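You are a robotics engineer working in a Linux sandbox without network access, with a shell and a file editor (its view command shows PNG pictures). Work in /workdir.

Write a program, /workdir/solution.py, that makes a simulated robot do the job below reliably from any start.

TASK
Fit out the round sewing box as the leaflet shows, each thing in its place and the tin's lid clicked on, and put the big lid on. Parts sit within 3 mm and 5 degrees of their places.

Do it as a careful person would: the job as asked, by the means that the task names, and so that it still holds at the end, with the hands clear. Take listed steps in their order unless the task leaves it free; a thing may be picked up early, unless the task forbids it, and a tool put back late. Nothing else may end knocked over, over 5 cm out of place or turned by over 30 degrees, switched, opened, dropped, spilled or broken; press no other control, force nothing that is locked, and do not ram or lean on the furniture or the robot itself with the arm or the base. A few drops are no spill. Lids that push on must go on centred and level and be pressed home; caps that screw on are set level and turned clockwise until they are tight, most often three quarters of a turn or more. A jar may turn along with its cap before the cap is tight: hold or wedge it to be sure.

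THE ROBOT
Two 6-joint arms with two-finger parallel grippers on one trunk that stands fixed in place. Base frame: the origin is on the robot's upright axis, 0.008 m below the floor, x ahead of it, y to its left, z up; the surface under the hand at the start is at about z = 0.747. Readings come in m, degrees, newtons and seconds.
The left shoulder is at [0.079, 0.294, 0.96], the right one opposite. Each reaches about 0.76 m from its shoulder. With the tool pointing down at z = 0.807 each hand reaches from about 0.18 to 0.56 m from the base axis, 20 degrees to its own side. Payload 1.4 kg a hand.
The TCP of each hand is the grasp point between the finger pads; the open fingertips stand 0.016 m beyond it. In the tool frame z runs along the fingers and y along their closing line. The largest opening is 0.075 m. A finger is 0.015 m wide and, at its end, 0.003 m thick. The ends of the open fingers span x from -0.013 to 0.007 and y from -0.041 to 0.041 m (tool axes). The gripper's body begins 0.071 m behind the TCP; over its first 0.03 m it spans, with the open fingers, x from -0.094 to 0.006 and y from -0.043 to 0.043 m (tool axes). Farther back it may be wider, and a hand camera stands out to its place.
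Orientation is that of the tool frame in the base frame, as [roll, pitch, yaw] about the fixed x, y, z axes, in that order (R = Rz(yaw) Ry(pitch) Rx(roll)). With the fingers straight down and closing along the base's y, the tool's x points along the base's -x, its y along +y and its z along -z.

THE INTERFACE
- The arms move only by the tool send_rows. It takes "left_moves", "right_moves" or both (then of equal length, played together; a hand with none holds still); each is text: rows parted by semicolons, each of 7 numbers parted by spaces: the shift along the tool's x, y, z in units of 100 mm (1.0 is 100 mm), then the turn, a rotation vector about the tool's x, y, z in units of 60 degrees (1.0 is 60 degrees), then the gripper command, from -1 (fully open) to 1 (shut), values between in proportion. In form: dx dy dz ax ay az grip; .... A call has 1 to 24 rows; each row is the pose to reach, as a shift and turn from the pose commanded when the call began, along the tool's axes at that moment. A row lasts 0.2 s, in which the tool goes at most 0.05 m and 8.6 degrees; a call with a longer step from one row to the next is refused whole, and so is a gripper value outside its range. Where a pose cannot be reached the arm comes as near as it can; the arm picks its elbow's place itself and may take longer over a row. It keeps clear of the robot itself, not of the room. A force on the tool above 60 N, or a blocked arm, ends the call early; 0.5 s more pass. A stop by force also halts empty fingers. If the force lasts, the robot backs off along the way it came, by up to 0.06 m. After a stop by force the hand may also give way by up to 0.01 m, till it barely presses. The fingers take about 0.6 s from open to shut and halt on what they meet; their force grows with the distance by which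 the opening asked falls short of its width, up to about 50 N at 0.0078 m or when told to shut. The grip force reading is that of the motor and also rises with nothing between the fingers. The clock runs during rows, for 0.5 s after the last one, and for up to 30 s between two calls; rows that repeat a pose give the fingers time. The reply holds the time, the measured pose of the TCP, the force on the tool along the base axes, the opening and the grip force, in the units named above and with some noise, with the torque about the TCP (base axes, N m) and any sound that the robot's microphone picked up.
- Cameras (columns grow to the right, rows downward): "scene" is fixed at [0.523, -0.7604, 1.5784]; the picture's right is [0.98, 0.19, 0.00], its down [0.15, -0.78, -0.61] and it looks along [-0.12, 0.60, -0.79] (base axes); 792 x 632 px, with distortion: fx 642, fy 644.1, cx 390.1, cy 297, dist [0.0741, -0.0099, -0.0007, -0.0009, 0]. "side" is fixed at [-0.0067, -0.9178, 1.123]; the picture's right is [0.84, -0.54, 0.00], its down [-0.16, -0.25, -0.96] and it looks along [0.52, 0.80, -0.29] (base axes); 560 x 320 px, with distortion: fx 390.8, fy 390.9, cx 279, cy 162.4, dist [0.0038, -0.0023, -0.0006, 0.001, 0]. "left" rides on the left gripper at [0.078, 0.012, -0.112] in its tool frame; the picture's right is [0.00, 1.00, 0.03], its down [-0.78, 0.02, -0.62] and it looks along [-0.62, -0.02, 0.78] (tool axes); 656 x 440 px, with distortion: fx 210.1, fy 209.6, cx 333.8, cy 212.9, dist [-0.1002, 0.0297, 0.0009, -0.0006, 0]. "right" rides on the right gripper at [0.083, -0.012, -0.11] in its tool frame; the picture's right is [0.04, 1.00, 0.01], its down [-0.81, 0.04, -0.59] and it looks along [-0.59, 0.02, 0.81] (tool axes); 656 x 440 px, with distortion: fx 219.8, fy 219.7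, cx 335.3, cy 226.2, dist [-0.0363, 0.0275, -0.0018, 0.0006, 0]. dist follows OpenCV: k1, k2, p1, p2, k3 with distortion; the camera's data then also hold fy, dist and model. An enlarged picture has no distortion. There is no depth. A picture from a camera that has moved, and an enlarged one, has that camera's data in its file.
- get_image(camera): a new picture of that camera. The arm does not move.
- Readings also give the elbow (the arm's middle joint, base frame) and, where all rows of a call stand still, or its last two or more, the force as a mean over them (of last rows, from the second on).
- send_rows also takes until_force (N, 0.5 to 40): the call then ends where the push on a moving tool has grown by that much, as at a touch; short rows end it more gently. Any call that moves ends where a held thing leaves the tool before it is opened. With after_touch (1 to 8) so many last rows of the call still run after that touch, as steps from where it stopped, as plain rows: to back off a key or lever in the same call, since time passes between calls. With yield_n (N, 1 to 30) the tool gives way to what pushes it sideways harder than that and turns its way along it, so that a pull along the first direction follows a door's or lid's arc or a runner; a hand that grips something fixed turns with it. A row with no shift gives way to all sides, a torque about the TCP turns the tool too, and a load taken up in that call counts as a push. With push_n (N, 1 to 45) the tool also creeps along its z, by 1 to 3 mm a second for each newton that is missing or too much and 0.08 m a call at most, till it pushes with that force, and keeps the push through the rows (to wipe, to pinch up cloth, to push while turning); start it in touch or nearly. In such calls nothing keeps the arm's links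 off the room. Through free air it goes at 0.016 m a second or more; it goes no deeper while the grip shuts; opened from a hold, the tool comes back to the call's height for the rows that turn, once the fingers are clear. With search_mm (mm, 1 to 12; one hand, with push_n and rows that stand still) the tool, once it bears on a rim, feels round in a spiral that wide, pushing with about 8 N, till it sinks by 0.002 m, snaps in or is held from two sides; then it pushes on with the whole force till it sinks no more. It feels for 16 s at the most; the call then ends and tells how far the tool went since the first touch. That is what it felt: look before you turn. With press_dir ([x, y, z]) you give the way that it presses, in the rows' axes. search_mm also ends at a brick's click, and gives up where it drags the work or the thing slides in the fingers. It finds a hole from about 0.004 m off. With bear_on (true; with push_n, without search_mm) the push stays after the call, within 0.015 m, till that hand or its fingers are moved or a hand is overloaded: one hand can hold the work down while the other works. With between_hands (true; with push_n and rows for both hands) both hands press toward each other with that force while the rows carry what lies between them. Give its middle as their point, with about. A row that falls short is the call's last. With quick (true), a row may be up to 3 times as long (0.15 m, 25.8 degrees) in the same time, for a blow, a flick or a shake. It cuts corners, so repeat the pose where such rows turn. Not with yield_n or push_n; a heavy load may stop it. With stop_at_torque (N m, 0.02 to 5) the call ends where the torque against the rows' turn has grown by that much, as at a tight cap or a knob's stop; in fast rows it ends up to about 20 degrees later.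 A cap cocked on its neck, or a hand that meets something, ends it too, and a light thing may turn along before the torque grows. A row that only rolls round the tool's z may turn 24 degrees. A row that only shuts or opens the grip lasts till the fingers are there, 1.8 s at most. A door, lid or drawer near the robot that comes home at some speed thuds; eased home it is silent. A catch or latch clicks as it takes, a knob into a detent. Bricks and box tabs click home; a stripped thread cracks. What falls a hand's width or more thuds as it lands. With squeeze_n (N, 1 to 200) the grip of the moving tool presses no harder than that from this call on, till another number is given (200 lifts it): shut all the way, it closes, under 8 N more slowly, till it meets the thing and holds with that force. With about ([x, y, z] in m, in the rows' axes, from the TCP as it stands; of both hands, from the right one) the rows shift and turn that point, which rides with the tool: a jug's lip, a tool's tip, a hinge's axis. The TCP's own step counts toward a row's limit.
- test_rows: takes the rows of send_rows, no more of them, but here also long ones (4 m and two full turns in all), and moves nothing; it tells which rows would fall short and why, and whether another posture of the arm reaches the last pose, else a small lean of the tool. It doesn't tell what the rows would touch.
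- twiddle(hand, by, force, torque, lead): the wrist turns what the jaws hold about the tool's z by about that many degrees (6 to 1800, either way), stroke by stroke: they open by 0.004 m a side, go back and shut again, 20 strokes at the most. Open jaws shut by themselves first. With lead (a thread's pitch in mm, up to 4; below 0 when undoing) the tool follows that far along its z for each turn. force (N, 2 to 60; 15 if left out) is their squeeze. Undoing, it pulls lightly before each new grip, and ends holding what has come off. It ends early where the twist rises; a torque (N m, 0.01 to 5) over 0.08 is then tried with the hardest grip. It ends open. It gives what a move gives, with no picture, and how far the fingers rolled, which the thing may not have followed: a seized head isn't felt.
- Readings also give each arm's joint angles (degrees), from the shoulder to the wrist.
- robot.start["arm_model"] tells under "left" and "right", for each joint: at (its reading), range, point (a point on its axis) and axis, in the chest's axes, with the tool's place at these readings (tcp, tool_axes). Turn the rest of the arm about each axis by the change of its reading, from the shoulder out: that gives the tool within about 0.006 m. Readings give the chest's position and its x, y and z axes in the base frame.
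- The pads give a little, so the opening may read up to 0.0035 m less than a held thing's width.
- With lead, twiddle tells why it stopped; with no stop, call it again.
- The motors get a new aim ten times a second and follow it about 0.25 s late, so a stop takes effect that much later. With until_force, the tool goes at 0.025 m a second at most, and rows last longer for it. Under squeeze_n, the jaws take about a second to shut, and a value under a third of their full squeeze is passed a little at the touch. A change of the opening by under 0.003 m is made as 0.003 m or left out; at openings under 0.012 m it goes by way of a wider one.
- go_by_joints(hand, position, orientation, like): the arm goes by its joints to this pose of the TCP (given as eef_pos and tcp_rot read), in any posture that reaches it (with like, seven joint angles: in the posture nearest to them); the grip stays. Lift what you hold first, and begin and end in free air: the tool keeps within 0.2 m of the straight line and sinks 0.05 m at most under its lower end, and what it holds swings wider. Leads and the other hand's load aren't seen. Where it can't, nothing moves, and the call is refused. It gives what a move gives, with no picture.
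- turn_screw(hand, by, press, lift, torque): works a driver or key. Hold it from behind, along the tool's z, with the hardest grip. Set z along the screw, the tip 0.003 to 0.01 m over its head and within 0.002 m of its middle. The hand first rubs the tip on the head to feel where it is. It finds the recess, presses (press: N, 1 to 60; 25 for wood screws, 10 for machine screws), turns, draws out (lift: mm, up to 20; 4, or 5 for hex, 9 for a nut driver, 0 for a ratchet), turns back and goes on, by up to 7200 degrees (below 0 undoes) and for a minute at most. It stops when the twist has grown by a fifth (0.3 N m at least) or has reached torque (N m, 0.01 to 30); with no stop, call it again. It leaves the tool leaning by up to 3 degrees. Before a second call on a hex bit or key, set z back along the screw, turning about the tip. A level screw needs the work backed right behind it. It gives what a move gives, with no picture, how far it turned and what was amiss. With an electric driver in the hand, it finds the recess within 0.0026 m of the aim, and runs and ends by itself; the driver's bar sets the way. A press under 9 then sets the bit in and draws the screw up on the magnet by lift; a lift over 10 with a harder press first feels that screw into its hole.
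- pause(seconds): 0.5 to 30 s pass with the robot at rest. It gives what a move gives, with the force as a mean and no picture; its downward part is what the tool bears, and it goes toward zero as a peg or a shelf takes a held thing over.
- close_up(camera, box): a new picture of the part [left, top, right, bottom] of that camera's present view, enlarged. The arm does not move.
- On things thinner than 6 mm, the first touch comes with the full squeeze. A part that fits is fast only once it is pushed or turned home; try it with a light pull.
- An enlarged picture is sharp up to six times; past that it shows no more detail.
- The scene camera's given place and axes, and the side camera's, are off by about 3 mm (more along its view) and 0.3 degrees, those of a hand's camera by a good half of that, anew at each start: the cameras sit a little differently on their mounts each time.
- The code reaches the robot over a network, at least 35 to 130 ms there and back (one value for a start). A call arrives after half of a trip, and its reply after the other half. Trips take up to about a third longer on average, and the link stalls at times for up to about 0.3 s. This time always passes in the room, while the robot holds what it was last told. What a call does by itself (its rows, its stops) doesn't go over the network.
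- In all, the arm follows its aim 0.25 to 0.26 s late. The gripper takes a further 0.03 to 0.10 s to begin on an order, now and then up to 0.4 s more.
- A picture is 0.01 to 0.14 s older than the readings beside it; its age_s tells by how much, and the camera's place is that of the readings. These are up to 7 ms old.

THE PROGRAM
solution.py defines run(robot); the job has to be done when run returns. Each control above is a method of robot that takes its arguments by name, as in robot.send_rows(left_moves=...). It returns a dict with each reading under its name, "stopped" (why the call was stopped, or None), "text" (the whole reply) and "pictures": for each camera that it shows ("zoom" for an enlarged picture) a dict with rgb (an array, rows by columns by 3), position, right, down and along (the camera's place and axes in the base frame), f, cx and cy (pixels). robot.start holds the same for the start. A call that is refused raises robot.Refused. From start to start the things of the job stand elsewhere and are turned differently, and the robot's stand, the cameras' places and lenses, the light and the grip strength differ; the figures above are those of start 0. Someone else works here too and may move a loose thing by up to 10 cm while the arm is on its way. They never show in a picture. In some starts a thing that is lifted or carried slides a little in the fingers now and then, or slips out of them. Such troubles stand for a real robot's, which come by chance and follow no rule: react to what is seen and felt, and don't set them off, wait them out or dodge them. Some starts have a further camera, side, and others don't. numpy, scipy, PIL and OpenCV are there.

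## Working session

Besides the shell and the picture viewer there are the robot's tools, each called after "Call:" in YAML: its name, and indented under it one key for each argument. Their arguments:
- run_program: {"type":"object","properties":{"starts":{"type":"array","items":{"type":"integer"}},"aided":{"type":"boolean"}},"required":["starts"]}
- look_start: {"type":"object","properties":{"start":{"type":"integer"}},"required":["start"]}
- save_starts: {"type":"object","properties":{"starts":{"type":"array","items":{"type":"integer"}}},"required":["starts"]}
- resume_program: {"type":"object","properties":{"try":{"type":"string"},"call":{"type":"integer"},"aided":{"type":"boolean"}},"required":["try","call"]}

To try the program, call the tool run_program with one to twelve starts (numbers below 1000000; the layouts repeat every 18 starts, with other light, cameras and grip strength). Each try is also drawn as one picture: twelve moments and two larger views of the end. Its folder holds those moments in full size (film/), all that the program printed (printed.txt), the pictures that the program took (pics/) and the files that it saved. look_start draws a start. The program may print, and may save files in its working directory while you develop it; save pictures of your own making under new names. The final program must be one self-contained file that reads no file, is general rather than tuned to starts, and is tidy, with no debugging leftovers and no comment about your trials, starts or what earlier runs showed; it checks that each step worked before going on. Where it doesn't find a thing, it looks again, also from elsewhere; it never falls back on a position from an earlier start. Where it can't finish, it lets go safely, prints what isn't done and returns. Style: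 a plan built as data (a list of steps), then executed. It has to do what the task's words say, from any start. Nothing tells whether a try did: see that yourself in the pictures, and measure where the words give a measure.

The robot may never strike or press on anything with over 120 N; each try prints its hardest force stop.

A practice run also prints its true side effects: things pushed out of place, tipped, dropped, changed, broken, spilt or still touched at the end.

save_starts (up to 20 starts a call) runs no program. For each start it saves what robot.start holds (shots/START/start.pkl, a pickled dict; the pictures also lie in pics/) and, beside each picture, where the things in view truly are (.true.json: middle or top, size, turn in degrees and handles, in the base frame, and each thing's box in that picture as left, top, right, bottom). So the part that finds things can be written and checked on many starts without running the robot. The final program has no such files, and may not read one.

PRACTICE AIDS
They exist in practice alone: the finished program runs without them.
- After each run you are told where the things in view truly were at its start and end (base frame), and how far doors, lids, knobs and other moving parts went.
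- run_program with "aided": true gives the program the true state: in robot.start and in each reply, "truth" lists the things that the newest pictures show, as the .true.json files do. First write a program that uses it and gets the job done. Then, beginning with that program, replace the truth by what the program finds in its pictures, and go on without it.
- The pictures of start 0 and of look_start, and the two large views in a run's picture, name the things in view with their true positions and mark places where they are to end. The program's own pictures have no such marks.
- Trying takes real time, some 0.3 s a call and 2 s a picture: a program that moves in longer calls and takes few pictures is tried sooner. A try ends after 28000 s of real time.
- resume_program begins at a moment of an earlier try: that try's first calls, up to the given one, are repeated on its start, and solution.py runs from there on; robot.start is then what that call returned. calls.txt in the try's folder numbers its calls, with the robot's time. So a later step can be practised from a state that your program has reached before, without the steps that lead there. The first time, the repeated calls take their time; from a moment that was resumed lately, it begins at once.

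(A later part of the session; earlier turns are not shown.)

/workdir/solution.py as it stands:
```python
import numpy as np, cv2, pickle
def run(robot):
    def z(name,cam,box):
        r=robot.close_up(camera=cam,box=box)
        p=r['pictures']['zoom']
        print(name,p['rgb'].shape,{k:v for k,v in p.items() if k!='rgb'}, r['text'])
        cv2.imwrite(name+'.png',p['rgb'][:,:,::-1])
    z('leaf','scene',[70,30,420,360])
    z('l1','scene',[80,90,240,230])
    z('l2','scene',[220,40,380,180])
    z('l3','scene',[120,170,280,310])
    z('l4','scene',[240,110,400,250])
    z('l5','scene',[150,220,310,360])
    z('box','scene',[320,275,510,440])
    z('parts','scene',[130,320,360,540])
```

Call:
run_program:
  starts: [4]
  aided: true

```text
start 4: the program ran to its end; ended at 1 s after 8 calls; force stops 0; side effects: none; picture: runs/002_start4/film.png
truly, at the start (base frame, m): cream divider middle [0.442, 0.24, 0.77], turned 5.0 degrees; teal divider middle [0.438, 0.284, 0.771], turned 5.0 degrees; red cotton reel middle [0.444, 0.189, 0.77], turned 130.0 degrees; orange cotton reel middle [0.467, 0.03, 0.77], turned 62.0 degrees; yellow cotton reel middle [0.332, 0.153, 0.77], turned -94.0 degrees; green cotton reel middle [0.383, 0.143, 0.77], turned -174.0 degrees; blue cotton reel middle [0.474, 0.126, 0.77], turned 79.0 degrees; purple cotton reel middle [0.402, 0.038, 0.77], turned -35.0 degrees; thimble middle [0.493, 0.054, 0.763], turned 44.0 degrees; thimble middle [0.593, -0.186, 0.763], turned -133.0 degrees; pincushion middle [0.524, 0.192, 0.77], turned -180.0 degrees; button tin middle [0.525, 0.103, 0.766], turned 88.0 degrees; sewing box lid middle [0.415, -0.386, 0.772], turned 140.0 degrees; button tin lid middle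 [0.571, 0.023, 0.758], turned -47.0 degrees; round sewing box middle [0.449, -0.106, 0.778], turned -85.0 degrees; sewing project board middle [0.474, -0.104, 0.752], turned -85.0 degrees
truly, at the end (base frame, m): cream divider middle [0.442, 0.24, 0.77], turned 5.0 degrees; teal divider middle [0.438, 0.284, 0.771], turned 5.0 degrees; red cotton reel middle [0.444, 0.189, 0.77], turned 130.0 degrees; orange cotton reel middle [0.467, 0.03, 0.77], turned 62.0 degrees; yellow cotton reel middle [0.332, 0.153, 0.77], turned -94.0 degrees; green cotton reel middle [0.383, 0.143, 0.77], turned -174.0 degrees; blue cotton reel middle [0.474, 0.126, 0.77], turned 79.0 degrees; purple cotton reel middle [0.402, 0.038, 0.77], turned -35.0 degrees; thimble middle [0.493, 0.054, 0.763], turned 44.0 degrees; thimble middle [0.593, -0.186, 0.763], turned -133.0 degrees; pincushion middle [0.524, 0.192, 0.77], turned -180.0 degrees; button tin middle [0.525, 0.103, 0.766], turned 88.0 degrees; sewing box lid middle [0.415, -0.386, 0.772], turned 140.0 degrees; button tin lid middle [0.571, 0.023, 0.758], turned -47.0 degrees; round sewing box middle [0.449, -0.106, 0.778], turned -85.0 degrees; sewing project board middle [0.474, -0.104, 0.752], turned -85.0 degrees
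leaf (632, 792, 3) {'position': array([-0.2236,  0.3047,  1.5428]), 'right': array([-0.4805, -0.877 ,  0.    ]), 'down': array([-0.5866,  0.3214, -0.7434]), 'along': array([ 0.652 , -0.3572, -0.6689]), 'f': 1653.8, 'cx': 669.7, 'cy': 569.5, 'age_s': 0.082} 1.92 times; it has an f, cx and cy of its own
l1 (632, 792, 3) {'position': array([-0.2236,  0.3047,  1.5428]), 'right': array([-0.4805, -0.877 ,  0.    ]), 'down': array([-0.5866,  0.3214, -0.7434]), 'along': array([ 0.652 , -0.3572, -0.6689]), 'f': 3898.1, 'cx': 1425.6, 'cy': 1071.9, 'age_s': 0.052} 4.52 times; it has an f, cx and cy of its own
l2 (632, 792, 3) {'position': array([-0.2236,  0.3047,  1.5428]), 'right': array([-0.4805, -0.877 ,  0.    ]), 'down': array([-0.5866,  0.3214, -0.7434]), 'along': array([ 0.652 , -0.3572, -0.6689]), 'f': 3902.7, 'cx': 793.4, 'cy': 1298.9, 'age_s': 0.099} 4.53 times; it has an f, cx and cy of its own
l3 (632, 792, 3) {'position': array([-0.2236,  0.3047,  1.5428]), 'right': array([-0.4805, -0.877 ,  0.    ]), 'down': array([-0.5866,  0.3214, -0.7434]), 'along': array([ 0.652 , -0.3572, -0.6689]), 'f': 3895.8, 'cx': 1244.6, 'cy': 710.5, 'age_s': 0.069} 4.52 times; it has an f, cx and cy of its own
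l4 (632, 792, 3) {'position': array([-0.2236,  0.3047,  1.5428]), 'right': array([-0.4805, -0.877 ,  0.    ]), 'down': array([-0.5866,  0.3214, -0.7434]), 'along': array([ 0.652 , -0.3572, -0.6689]), 'f': 3900.4, 'cx': 702.7, 'cy': 982.3, 'age_s': 0.096} 4.53 times; it has an f, cx and cy of its own
l5 (632, 792, 3) {'position': array([-0.2236,  0.3047,  1.5428]), 'right': array([-0.4805, -0.877 ,  0.    ]), 'down': array([-0.5866,  0.3214, -0.7434]), 'along': array([ 0.652 , -0.3572, -0.6689]), 'f': 3893.5, 'cx': 1108.6, 'cy': 484.8, 'age_s': 0.046} 4.52 times; it has an f, cx and cy of its own
box (632, 792, 3) {'position': array([-0.2236,  0.3047,  1.5428]), 'right': array([-0.4805, -0.877 ,  0.    ]), 'down': array([-0.5866,  0.3214, -0.7434]), 'along': array([ 0.652 , -0.3572, -0.6689]), 'f': 3302.6, 'cx': 291.7, 'cy': 200.7, 'age_s': 0.083} 3.83 times; it has an f, cx and cy of its own
parts (632, 792, 3) {'position': array([-0.2236,  0.3047,  1.5428]), 'right': array([-0.4805, -0.877 ,  0.    ]), 'down': array([-0.5866,  0.3214, -0.7434]), 'along': array([ 0.652 , -0.3572, -0.6689]), 'f': 2476.6, 'cx': 806.2, 'cy': 21.2, 'age_s': 0.1} 2.87 times; it has an f, cx and cy of its own
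```

```bash
cd /workdir; ls -R runs/002_start4 | head -60; cat runs/002_start4/calls.txt
```

```text
runs/002_start4:
box.png
calls.txt
film
film.png
l1.png
l2.png
l3.png
l4.png
l5.png
leaf.png
parts.png
pics
printed.txt
solution.py

runs/002_start4/film:
00_0s.png
01_0s.png
02_0s.png
03_0s.png
04_0s.png
05_0s.png
06_1s.png
07_1s.png
08_1s.png
09_1s.png
10_1s.png
11_1s.png

runs/002_start4/pics:
000_left.json
000_left.png
000_right.json
000_right.png
000_scene.json
000_scene.png
000_side.json
000_side.png
001_zoom.json
001_zoom.png
002_zoom.json
002_zoom.png
003_zoom.json
003_zoom.png
004_zoom.json
004_zoom.png
005_zoom.json
005_zoom.png
006_zoom.json
006_zoom.png
007_zoom.json
007_zoom.png
008_zoom.json
008_zoom.png
1 0.1 s close_up
2 0.3 s close_up
3 0.5 s close_up
4 0.6 s close_up
5 0.8 s close_up
6 0.9 s close_up
7 1.1 s close_up
8 1.3 s close_up
```

View /workdir/runs/002_start4/leaf.png

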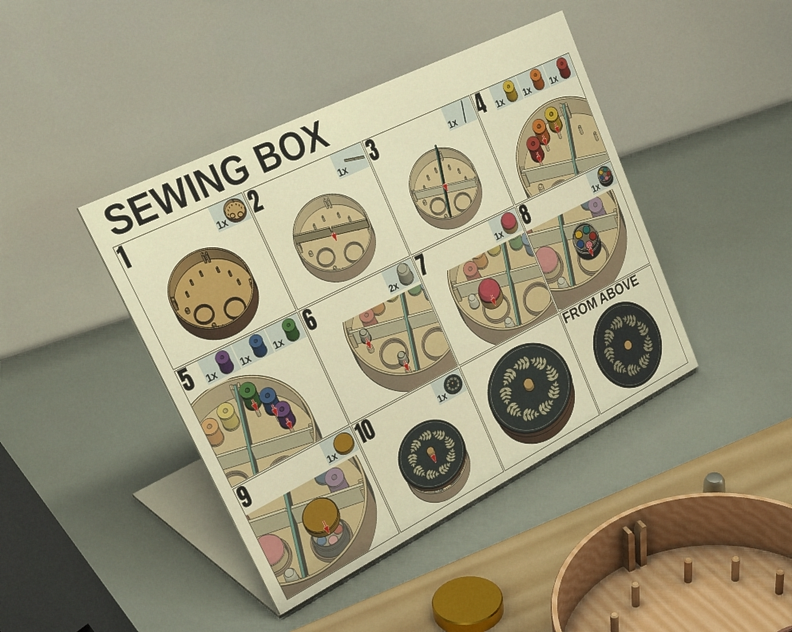

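```bash
cd /workdir; python3 -c "
import cv2,numpy as np
d='runs/002_start4/'
ims=[cv2.imread(d+n+'.png') for n in ['l1','l2','l3','l4']]
cv2.imwrite('v/a.png',np.vstack([np.hstack(ims[:2]),np.hstack(ims[2:])]))
ims=[cv2.imread(d+n+'.png') for n in ['box','parts']]
cv2.imwrite('v/b.png',np.hstack(ims[:2]))
"
python3 - <<'EOF'
import json,glob,pickle
for i in range(18):
    best=max((json.load(open(f))['things'] for f in glob.glob(f'/workdir/shots/{i}/pics/*.true.json')),key=len)
    s=pickle.load(open(f'/workdir/shots/{i}/start.pkl','rb'))
    print(i,[t['name'].split()[0] for t in best if 'reel' in t['name']], list(s['pictures']), s['pictures']['scene']['position'], s['pictures']['scene']['f'], (s['pictures']['side']['position'],s['pictures']['side']['f']) if 'side' in s['pictures'] else '')
EOF
```

```text
0 ['red', 'orange', 'yellow', 'purple', 'blue', 'green'] ['scene', 'right', 'left', 'side'] [ 0.523  -0.7604  1.5784] 642.0 (array([-0.0067, -0.9178,  1.123 ]), 390.8)
1 ['red', 'orange', 'yellow', 'green', 'blue', 'purple'] ['scene', 'right', 'left', 'side'] [0.7815 0.4994 1.6336] 790.4 (array([-0.0495, -0.941 ,  1.2036]), 417.6)
2 ['red', 'orange', 'yellow', 'purple', 'blue', 'green'] ['scene', 'right', 'left', 'side'] [0.6281 0.7079 1.3715] 687.0 (array([ 0.4367, -0.9466,  1.1647]), 425.4)
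3 ['red', 'orange', 'yellow', 'purple', 'blue', 'green'] ['scene', 'right', 'left', 'side'] [0.2861 0.5852 1.6706] 853.4 (array([0.4572, 0.9122, 1.1059]), 434.6)
4 ['red', 'orange', 'yellow', 'green', 'blue', 'purple'] ['scene', 'right', 'left', 'side'] [-0.2236  0.3047  1.5428] 861.9 (array([ 0.4504, -0.9388,  1.3284]), 369.0)
5 ['red', 'orange', 'yellow', 'purple', 'blue', 'green'] ['scene', 'right', 'left', 'side'] [ 0.0036 -0.7647  1.5565] 746.7 (array([0.1968, 1.0403, 1.3595]), 434.6)
6 ['red', 'orange', 'yellow', 'purple', 'blue', 'green'] ['scene', 'right', 'left', 'side'] [0.8926 0.6632 1.5421] 772.4 (array([-0.3271,  1.0443,  1.2572]), 417.6)
7 ['red', 'orange', 'yellow', 'green', 'blue', 'purple'] ['scene', 'right', 'left', 'side'] [0.0692 0.5551 1.6873] 844.9 (array([ 0.3946, -0.8758,  1.2434]), 404.8)
8 ['red', 'orange', 'yellow', 'purple', 'blue', 'green'] ['scene', 'right', 'left', 'side'] [0.3316 0.6609 1.5635] 888.0 (array([-0.1052, -0.9142,  1.1564]), 430.3)
9 ['red', 'orange', 'yellow', 'purple', 'blue', 'green'] ['scene', 'right', 'left', 'side'] [0.2618 0.5864 1.7082] 756.5 (array([-0.3372,  1.538 ,  1.2134]), 413.5)
10 ['red', 'orange', 'yellow', 'green', 'blue', 'purple'] ['scene', 'right', 'left', 'side'] [0.358  0.6726 1.4486] 865.3 (array([-0.3093,  0.9346,  1.2816]), 421.8)
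11 ['red', 'orange', 'yellow', 'purple', 'blue', 'green'] ['scene', 'right', 'left', 'side'] [0.4818 0.6327 1.7014] 841.2 (array([ 0.2046, -0.9401,  1.2495]), 414.7)
12 ['red', 'orange', 'yellow', 'purple', 'blue', 'green'] ['scene', 'right', 'left', 'side'] [0.2615 0.5258 1.7081] 844.9 (array([0.0579, 1.1842, 1.2499]), 434.6)
13 ['red', 'orange', 'yellow', 'green', 'blue', 'purple'] ['scene', 'right', 'left', 'side'] [0.1935 0.5883 1.7328] 849.1 (array([0.2208, 0.9846, 1.1911]), 438.9)
14 ['red', 'orange', 'yellow', 'green', 'blue', 'purple'] ['scene', 'right', 'left', 'side'] [0.8597 0.5764 1.5607] 780.6 (array([ 0.2179, -0.923 ,  1.2525]), 391.0)
15 ['red', 'orange', 'yellow', 'purple', 'blue', 'green'] ['scene', 'right', 'left', 'side'] [0.9357 0.3999 1.7075] 795.2 (array([ 0.1897, -0.9876,  1.2045]), 430.3)
16 ['red', 'orange', 'yellow', 'green', 'blue', 'purple'] ['scene', 'right', 'left', 'side'] [0.7855 0.5138 1.6174] 785.4 (array([-0.0253, -0.8715,  1.2828]), 424.1)
17 ['red', 'orange', 'yellow', 'purple', 'blue', 'green'] ['scene', 'right', 'left', 'side'] [0.2113 0.671  1.633 ] 870.5 (array([-0.1625,  0.7874,  1.1052]), 421.8)
```

View /workdir/v/a.png

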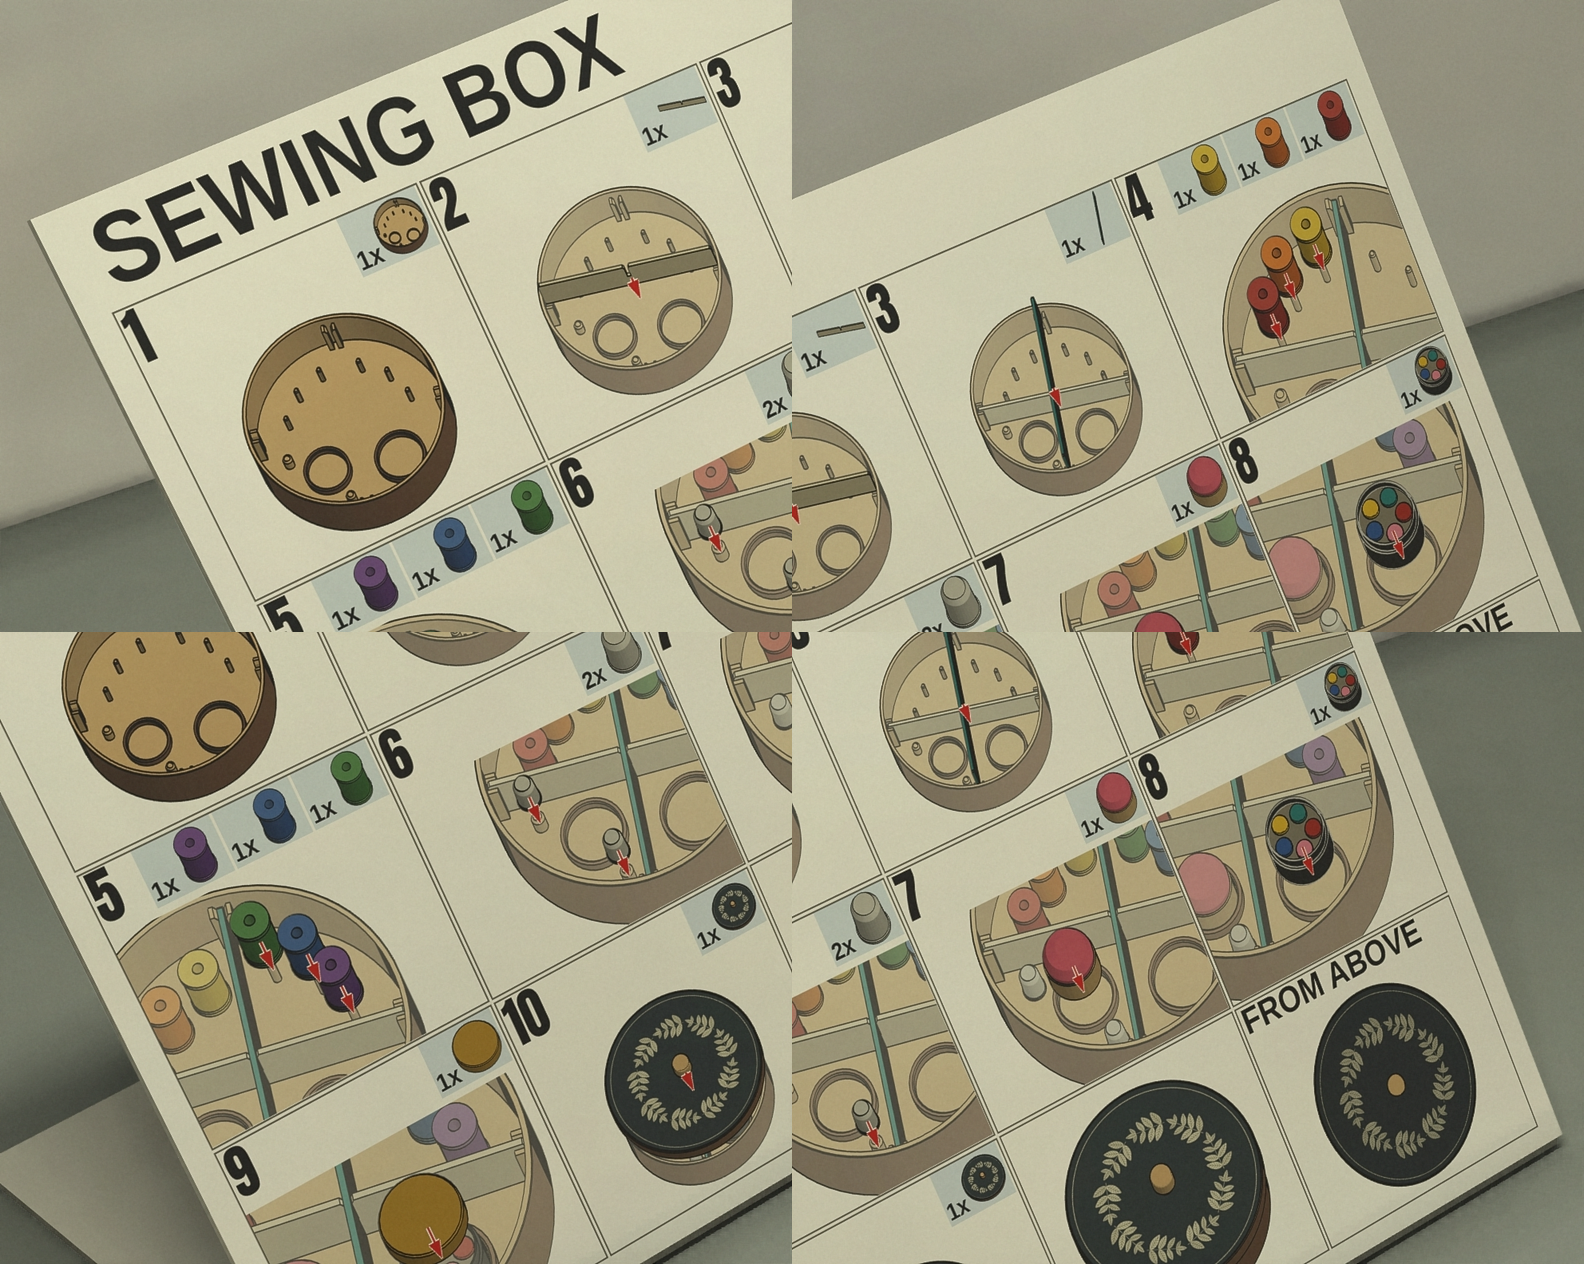

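View /workdir/v/b.png

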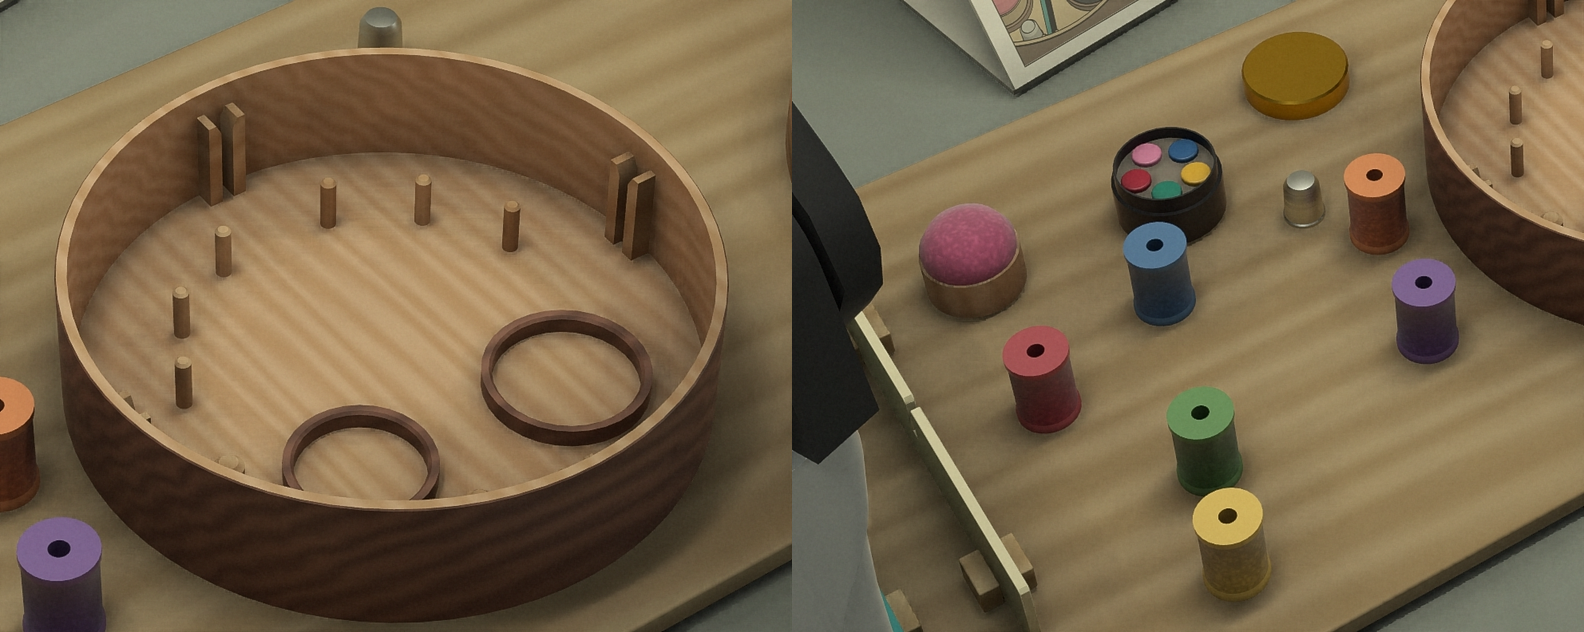

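```bash
cd /workdir; mkdir -p dev; cat > dev/kin.py <<'EOF'
import numpy as np
from scipy.spatial.transform import Rotation as Rot
def rv(v): return Rot.from_rotvec(v).as_matrix()
def pose(R,p):
    T=np.eye(4);T[:3,:3]=R;T[:3,3]=p;return T
def read_pose(r,h): return pose(Rot.from_euler('xyz',r[h+'_tcp_rot'],degrees=True).as_matrix(),r[h+'_eef_pos'])
USED=[0,1,3,4,5,6]
class Chain:
    def __init__(s,start,h):
        m=start['arm_model'][h]
        A=np.array(start['chest axes']).T; c=np.array(start['chest position'])
        s.at=np.radians(m['at'])[USED]; s.lim=np.radians(m['range'])[USED]
        s.pt=np.array(m['point'])[USED]@A.T+c
        ax=np.array(m['axis'])[USED]@A.T; s.ax=ax/np.linalg.norm(ax,axis=1)[:,None]
        U,_,V=np.linalg.svd(A@np.array(m['tool_axes']).T)
        s.T0=pose(U@V,A@m['tcp']+c)
    def fk(s,q,full=False):
        T=np.eye(4);P=[];Ax=[]
        for i in range(6):
            P.append(T[:3,:3]@s.pt[i]+T[:3,3]);Ax.append(T[:3,:3]@s.ax[i])
            R=rv(s.ax[i]*(q[i]-s.at[i]));T=T@pose(R,s.pt[i]-R@s.pt[i])
        T=T@s.T0
        if not full: return T
        P=np.array(P);Ax=np.array(Ax)
        return T,np.vstack([np.cross(Ax,T[:3,3]-P).T,Ax.T]),P,Ax
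    def ik(s,T,q):
        q=q.copy()
        for _ in range(60):
            C,J,_,_=s.fk(q,True)
            e=np.r_[T[:3,3]-C[:3,3],0.3*Rot.from_matrix(T[:3,:3]@C[:3,:3].T).as_rotvec()]
            if np.linalg.norm(e)<1e-6: break
            J[3:]*=0.3
            d=np.linalg.solve(J.T@J+1e-5*np.eye(6),J.T@e)
            q=np.clip(q+d*min(1,0.4/abs(d).max()),s.lim[:,0],s.lim[:,1])
        return q,np.linalg.norm(e)
EOF
cat dev/kin.py > solution.py; cat >> solution.py <<'EOF'
import time,pickle
def run(robot):
    h='right'
    ch=Chain(robot.start,h)
    st={'T':read_pose(robot.start,h)}
    log=[]
    def go(T,grip=-1,n=None,hold=0,**kw):
        D=np.linalg.inv(st['T'])@T
        w=Rot.from_matrix(D[:3,:3]).as_rotvec();d=D[:3,3]
        n=n or int(max(np.linalg.norm(d)/0.03,np.degrees(np.linalg.norm(w))/6))+1
        rows=[np.r_[d*f*10,np.degrees(w)*f/60,grip] for f in list(np.arange(1,n+1)/n)+[1]*hold]
        t=time.time()
        r=robot.send_rows(**{h+'_moves':';'.join(' '.join('%.5f'%v for v in x) for x in rows)},**kw)
        st['T']=T
        q=np.radians(r[h+'_joint angles'])[USED]
        qc,_=ch.ik(T,q)
        M=read_pose(r,h)
        print('t%.1f dt%.2f'%(r['time'],time.time()-t),'err mm',np.round((M[:3,3]-T[:3,3])*1e3,1),'fk',np.round((ch.fk(q)[:3,3]-M[:3,3])*1e3,1),'q',np.degrees(q).round(1),'dq',np.degrees(q-qc).round(2),'F',r[h+'_ft_force'],r['stopped'],list(r['pictures']))
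        log.append((T,{k:v for k,v in r.items() if k!='pictures'}))
        return r
    T=st['T'].copy()
    r=go(T); print(r['text']); print({k:v for k,v in r.items() if k not in('pictures','text')})
    T=pose(np.diag([-1,1,-1]),[0.42,-0.12,0.87])
    go(T);go(T);go(T,hold=10)
    q0,_=ch.ik(T,ch.at)
    for j in range(6):
        print('joint',j)
        for d in [3,3.3,3.6,3.3,3,2.7,2.4,2.1,1.8,1.5,1,0,-1,-3,0]:
            q=q0.copy();q[j]+=np.radians(d)*(-1 if j==1 else 1)*(0.6 if j in(1,2) else 1)
            go(ch.fk(q))
    for g in [1,0.5,0,-0.5,-1]:
        r=go(T,grip=g,hold=4);print(r[h+'_gripper_width'],r[h+'_grip_force'])
        t=time.time();r=robot.get_image(camera=h);print(time.time()-t,r['text'],list(r))
        r=robot.close_up(camera=h,box=[220,140,450,294])
    pickle.dump(log,open('log.pkl','wb'))
EOF
python3 - <<'EOF'
import json,glob,pickle,numpy as np,collections
S=collections.defaultdict(set)
for i in range(18):
    T={}
    for f in glob.glob(f'/workdir/shots/{i}/pics/*.true.json'):
        for t in json.load(open(f))['things']:
            T[(t['name'],tuple(t['centre']))]=t; S[t['name']].add(tuple(t['size'])+(t['tilt'],))
    out=[]
    for (n,c),t in sorted(T.items()):
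        dl=np.hypot(c[0]-.06,c[1]-.3);dr=np.hypot(c[0]-.06,c[1]+.3)
        if 'board' in n: continue
        out.append('%s %d/%d'%(''.join(w[:2] for w in n.split()),dl*100,dr*100))
        if n.startswith('round'): b=t
    print(i,b['centre'],b['yaw'],' '.join(out))
print(dict(S))
EOF
```

```text
0 [0.391, -0.071, 0.785] -86.0 blcore 30/57 buti 44/62 butili 54/60 crdi 32/71 grcore 46/54 orcore 35/46 pi 44/68 pucore 33/39 recore 25/53 rosebo 49/40 seboli 73/30 tedi 34/67 th 30/47 th 38/53 yecore 38/65
1 [0.444, -0.175, 0.785] -92.0 blcore 44/41 buti 56/55 butili 63/58 crdi 44/63 grcore 39/54 orcore 35/50 pi 50/63 pucore 70/55 recore 43/49 rosebo 61/40 seboli 81/32 tedi 43/66 th 39/42 th 51/49 yecore 45/56
2 [0.466, -0.063, 0.775] -84.0 blcore 36/59 buti 54/67 butili 60/65 crdi 38/69 grcore 33/50 orcore 47/59 pi 51/74 pucore 31/59 recore 42/67 rosebo 54/47 seboli 80/48 tedi 39/74 th 43/54 th 65/58 yecore 39/46
3 [0.5, -0.169, 0.781] -96.0 blcore 39/54 buti 64/69 butili 69/64 crdi 51/70 grcore 56/58 orcore 52/64 pi 57/68 pucore 46/61 recore 48/57 rosebo 64/45 seboli 82/38 tedi 51/68 th 43/49 th 55/52 yecore 50/48
4 [0.449, -0.106, 0.778] -85.0 blcore 44/59 buti 50/61 butili 58/60 crdi 38/66 grcore 35/54 orcore 48/52 pi 47/67 pucore 43/48 recore 39/62 rosebo 56/43 seboli 77/36 tedi 37/69 th 49/55 th 72/54 yecore 30/52
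5 [0.35, -0.148, 0.783] -96.0 blcore 37/56 buti 49/54 butili 57/49 crdi 36/64 grcore 27/50 orcore 38/46 pi 45/59 pucore 43/45 recore 32/51 rosebo 53/32 seboli 74/21 tedi 36/60 th 31/45 th 43/49 yecore 39/39
6 [0.481, -0.012, 0.783] -88.0 blcore 39/65 buti 53/73 butili 60/70 crdi 43/76 grcore 44/65 orcore 36/59 pi 53/78 pucore 36/67 recore 32/67 rosebo 52/51 seboli 75/49 tedi 44/81 th 32/58 th 50/65 yecore 46/76
7 [0.49, 0.002, 0.769] -88.0 blcore 47/63 buti 53/74 butili 59/69 crdi 44/78 grcore 63/68 orcore 36/69 pi 52/79 pucore 37/62 recore 46/74 rosebo 52/52 seboli 72/46 tedi 45/82 th 31/61 th 51/69 yecore 41/74
8 [0.471, -0.212, 0.771] -96.0 blcore 46/45 buti 68/64 butili 72/59 crdi 50/63 grcore 40/52 orcore 49/57 pi 60/65 pucore 62/60 recore 52/53 rosebo 65/42 seboli 83/36 tedi 49/67 th 52/45 th 74/56 yecore 55/61
9 [0.509, -0.005, 0.781] -91.0 blcore 37/57 buti 57/74 butili 60/69 crdi 48/83 grcore 41/72 orcore 34/65 pi 54/79 pucore 47/75 recore 45/69 rosebo 54/53 seboli 71/39 tedi 48/79 th 36/62 th 45/61 yecore 50/72
10 [0.381, -0.127, 0.781] -91.0 blcore 29/49 buti 51/60 butili 57/56 crdi 36/61 grcore 39/42 orcore 40/55 pi 45/63 pucore 32/53 recore 38/49 rosebo 53/36 seboli 79/38 tedi 35/66 th 48/51 th 46/53 yecore 45/48
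11 [0.381, -0.029, 0.783] -85.0 blcore 28/43 buti 44/65 butili 48/60 crdi 32/73 grcore 24/62 orcore 38/62 pi 39/67 pucore 29/62 recore 39/54 rosebo 45/42 seboli 70/30 tedi 31/69 th 25/53 th 35/53 yecore 33/66
12 [0.403, -0.161, 0.776] -90.0 blcore 31/49 buti 52/55 butili 57/53 crdi 37/64 grcore 35/49 orcore 39/38 pi 50/61 pucore 39/58 recore 41/44 rosebo 57/37 seboli 77/28 tedi 38/62 th 46/46 th 65/51 yecore 36/42
13 [0.554, -0.007, 0.783] -84.0 blcore 39/56 buti 54/72 butili 64/72 crdi 48/83 grcore 43/72 orcore 37/66 pi 54/77 pucore 45/58 recore 47/68 rosebo 58/57 seboli 82/57 tedi 48/79 th 37/62 th 50/67 yecore 49/74
14 [0.436, -0.088, 0.77] -92.0 blcore 30/58 buti 53/65 butili 58/59 crdi 41/69 grcore 40/52 orcore 51/58 pi 50/68 pucore 33/62 recore 41/64 rosebo 54/43 seboli 77/37 tedi 41/72 th 45/53 th 49/60 yecore 63/56
15 [0.479, -0.131, 0.771] -90.0 blcore 41/60 buti 58/65 butili 63/64 crdi 44/71 grcore 52/57 orcore 45/63 pi 52/68 pucore 71/58 recore 36/56 rosebo 60/45 seboli 83/46 tedi 45/68 th 42/49 th 69/38 yecore 54/60
16 [0.389, -0.129, 0.781] -96.0 blcore 46/62 buti 55/62 butili 60/55 crdi 38/61 grcore 35/44 orcore 47/50 pi 51/66 pucore 40/57 recore 32/51 rosebo 54/37 seboli 72/25 tedi 40/68 th 39/46 th 41/49 yecore 44/52
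17 [0.488, 0.012, 0.774] -85.0 blcore 30/60 buti 54/75 butili 56/68 crdi 42/78 grcore 40/72 orcore 39/59 pi 50/77 pucore 36/54 recore 45/75 rosebo 51/52 seboli 71/44 tedi 43/81 th 44/70 th 47/67 yecore 30/68
{'cream divider': {(0.21, 0.004, 0.036, 0)}, 'teal divider': {(0.21, 0.004, 0.036, 0)}, 'red cotton reel': {(0.026, 0.025, 0.036, 0)}, 'orange cotton reel': {(0.026, 0.025, 0.036, 0)}, 'yellow cotton reel': {(0.026, 0.025, 0.036, 0)}, 'purple cotton reel': {(0.026, 0.025, 0.036, 0)}, 'blue cotton reel': {(0.026, 0.025, 0.036, 0)}, 'green cotton reel': {(0.026, 0.025, 0.036, 0)}, 'thimble': {(0.018, 0.017, 0.022, 0)}, 'pincushion': {(0.042, 0.042, 0.036, 0)}, 'button tin': {(0.048, 0.048, 0.028, 0)}, 'sewing box lid': {(0.229, 0.229, 0.04, 0)}, 'button tin lid': {(0.05, 0.05, 0.011, 0)}, 'round sewing box': {(0.22, 0.22, 0.052, 0)}, 'sewing project board': {(0.86, 0.32, 0.024, 0)}}
```

Call:
run_program:
  starts: [4]
  aided: true

```text
start 4: the program ran to its end; ended at 93 s after 109 calls; force stops 0; side effects: none; picture: runs/003_start4/film.png
truly, at the start (base frame, m): cream divider middle [0.442, 0.24, 0.77], turned 5.0 degrees; teal divider middle [0.438, 0.284, 0.771], turned 5.0 degrees; red cotton reel middle [0.444, 0.189, 0.77], turned 130.0 degrees; orange cotton reel middle [0.467, 0.03, 0.77], turned 62.0 degrees; yellow cotton reel middle [0.332, 0.153, 0.77], turned -94.0 degrees; green cotton reel middle [0.383, 0.143, 0.77], turned -174.0 degrees; blue cotton reel middle [0.474, 0.126, 0.77], turned 79.0 degrees; purple cotton reel middle [0.402, 0.038, 0.77], turned -35.0 degrees; thimble middle [0.493, 0.054, 0.763], turned 44.0 degrees; thimble middle [0.593, -0.186, 0.763], turned -133.0 degrees; pincushion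 middle [0.524, 0.192, 0.77], turned -180.0 degrees; button tin middle [0.525, 0.103, 0.766], turned 88.0 degrees; sewing box lid middle [0.415, -0.386, 0.772], turned 140.0 degrees; button tin lid middle [0.571, 0.023, 0.758], turned -47.0 degrees; round sewing box middle [0.449, -0.106, 0.778], turned -85.0 degrees; sewing project board middle [0.474, -0.104, 0.752], turned -85.0 degrees
truly, at the end (base frame, m): cream divider middle [0.442, 0.24, 0.77], turned 5.0 degrees; teal divider middle [0.438, 0.284, 0.771], turned 5.0 degrees; red cotton reel middle [0.444, 0.189, 0.77], turned 130.0 degrees; orange cotton reel middle [0.467, 0.03, 0.77], turned 62.0 degrees; yellow cotton reel middle [0.332, 0.153, 0.77], turned -94.0 degrees; green cotton reel middle [0.383, 0.143, 0.77], turned -174.0 degrees; blue cotton reel middle [0.474, 0.126, 0.77], turned 79.0 degrees; purple cotton reel middle [0.402, 0.038, 0.77], turned -35.0 degrees; thimble middle [0.493, 0.054, 0.763], turned 44.0 degrees; thimble middle [0.593, -0.186, 0.763], turned -133.0 degrees; pincushion middle [0.524, 0.192, 0.77], turned -180.0 degrees; button tin middle [0.525, 0.103, 0.766], turned 88.0 degrees; sewing box lid middle [0.415, -0.386, 0.772], turned 140.0 degrees; button tin lid middle [0.571, 0.023, 0.758], turned -47.0 degrees; round sewing box middle [0.449, -0.106, 0.778], turned -85.0 degrees; sewing project board middle [0.474, -0.104, 0.752], turned -85.0 degrees
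6.3 dt0.35 err mm [-1.5  0.8 -0.5] fk [-0.2 -0.1 -0.1] q [24.1 41.2 73.8 65.1 89.8 26.5] dq [ 0.08 -0.21  0.53 -0.22 -0.2   0.38] F [1.8, 1.3, 0.6] None []
t77.2 dt0.35 err mm [-1.2  1.1  0.6] fk [-0.1  0.3 -0. ] q [24.2 41.2 73.5 65.3 89.9 26.3] dq [ 0.18 -0.21  0.23 -0.02 -0.1   0.48] F [-4.4, -1.8, -0.4] None []
t78.0 dt0.66 err mm [-1.4  1.1  0.1] fk [-0.1 -0.5 -0.1] q [24.1 41.1 73.8 65.1 89.9 26.1] dq [ 0.08 -0.31  0.53 -0.22 -0.1   0.58] F [2.4, 1.3, 0.3] None []
t78.9 dt0.37 err mm [-0.7  1.2  0.3] fk [ 0.5 -0.   0.1] q [24.1 41.2 73.5 65.1 89.9 25.6] dq [ 0.08 -0.21  0.23 -0.22 -0.1   0.58] F [-3.6, -1.8, -0.1] None []
t79.7 dt0.38 err mm [-0.8  1.6 -0.1] fk [-0.2 -0.3 -0.1] q [24.2 41.3 73.5 65.2 90.  24.6] dq [ 0.18 -0.11  0.23 -0.12  0.    0.58] F [3.7, 2.1, 0.1] None []
t80.5 dt0.38 err mm [-1.   0.9 -0.4] fk [-0.1  0.2 -0.2] q [24.2 41.3 73.6 65.1 90.  23.3] dq [ 0.18 -0.11  0.33 -0.22  0.    0.28] F [-0.6, -0.7, 0.1] None []
t81.4 dt0.36 err mm [-1.2  0.8 -0.4] fk [ 0.4 -0.2 -0.2] q [24.1 41.3 73.6 65.1 90.  21.5] dq [ 0.08 -0.11  0.33 -0.22  0.    0.48] F [1.8, 0.7, 0.1] None []
t82.2 dt0.36 err mm [-1.   0.4 -0.6] fk [-0.4  0.1  0. ] q [24.2 41.3 73.6 65.2 90.  23.8] dq [ 0.18 -0.11  0.33 -0.12  0.   -0.22] F [-0.6, -1.0, -0.3] None []
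t84.3 dt1.04 err mm [-0.8  0.3 -0.6] fk [ 0.1 -0.1 -0. ] q [24.1 41.3 73.6 65.1 90.  23.9] dq [ 0.08 -0.11  0.33 -0.22  0.   -0.12] F [-0.3, -0.3, -0.1] None []
0.0 40.2
0.5013039112091064 taken ['stopped', 'text', 'taken', 'truth', 'pictures']
t86.4 dt0.73 err mm [-0.8  0.4 -0.6] fk [ 0.1 -0.2 -0. ] q [24.1 41.3 73.6 65.1 90.  23.9] dq [ 0.08 -0.11  0.33 -0.22  0.   -0.12] F [0.5, 0.0, 0.0] None []
0.0189 0.2
0.4319431781768799 taken ['stopped', 'text', 'taken', 'truth', 'pictures']
t88.5 dt0.69 err mm [-0.9  0.4 -0.6] fk [ 0.2 -0.2 -0. ] q [24.1 41.3 73.6 65.1 90.  23.9] dq [ 0.08 -0.11  0.33 -0.22  0.   -0.12] F [0.1, -0.1, -0.5] None []
0.0369 0.0
0.6343436241149902 taken ['stopped', 'text', 'taken', 'truth', 'pictures']
t90.6 dt0.69 err mm [-0.9  0.5 -0.6] fk [ 0.2 -0.3 -0. ] q [24.1 41.3 73.6 65.1 90.  23.9] dq [ 0.08 -0.11  0.33 -0.22  0.   -0.12] F [-0.2, -0.5, -0.2] None []
0.0561 0.1
0.4377174377441406 taken ['stopped', 'text', 'taken', 'truth', 'pictures']
t92.7 dt0.73 err mm [-0.9  0.5 -0.6] fk [ 0.2 -0.3 -0. ] q [24.1 41.3 73.6 65.1 90.  23.9] dq [ 0.08 -0.11  0.33 -0.22  0.   -0.12] F [-0.2, 0.3, -0.5] None []
0.075 0.0
0.4557681083679199 taken ['stopped', 'text', 'taken', 'truth', 'pictures']
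```

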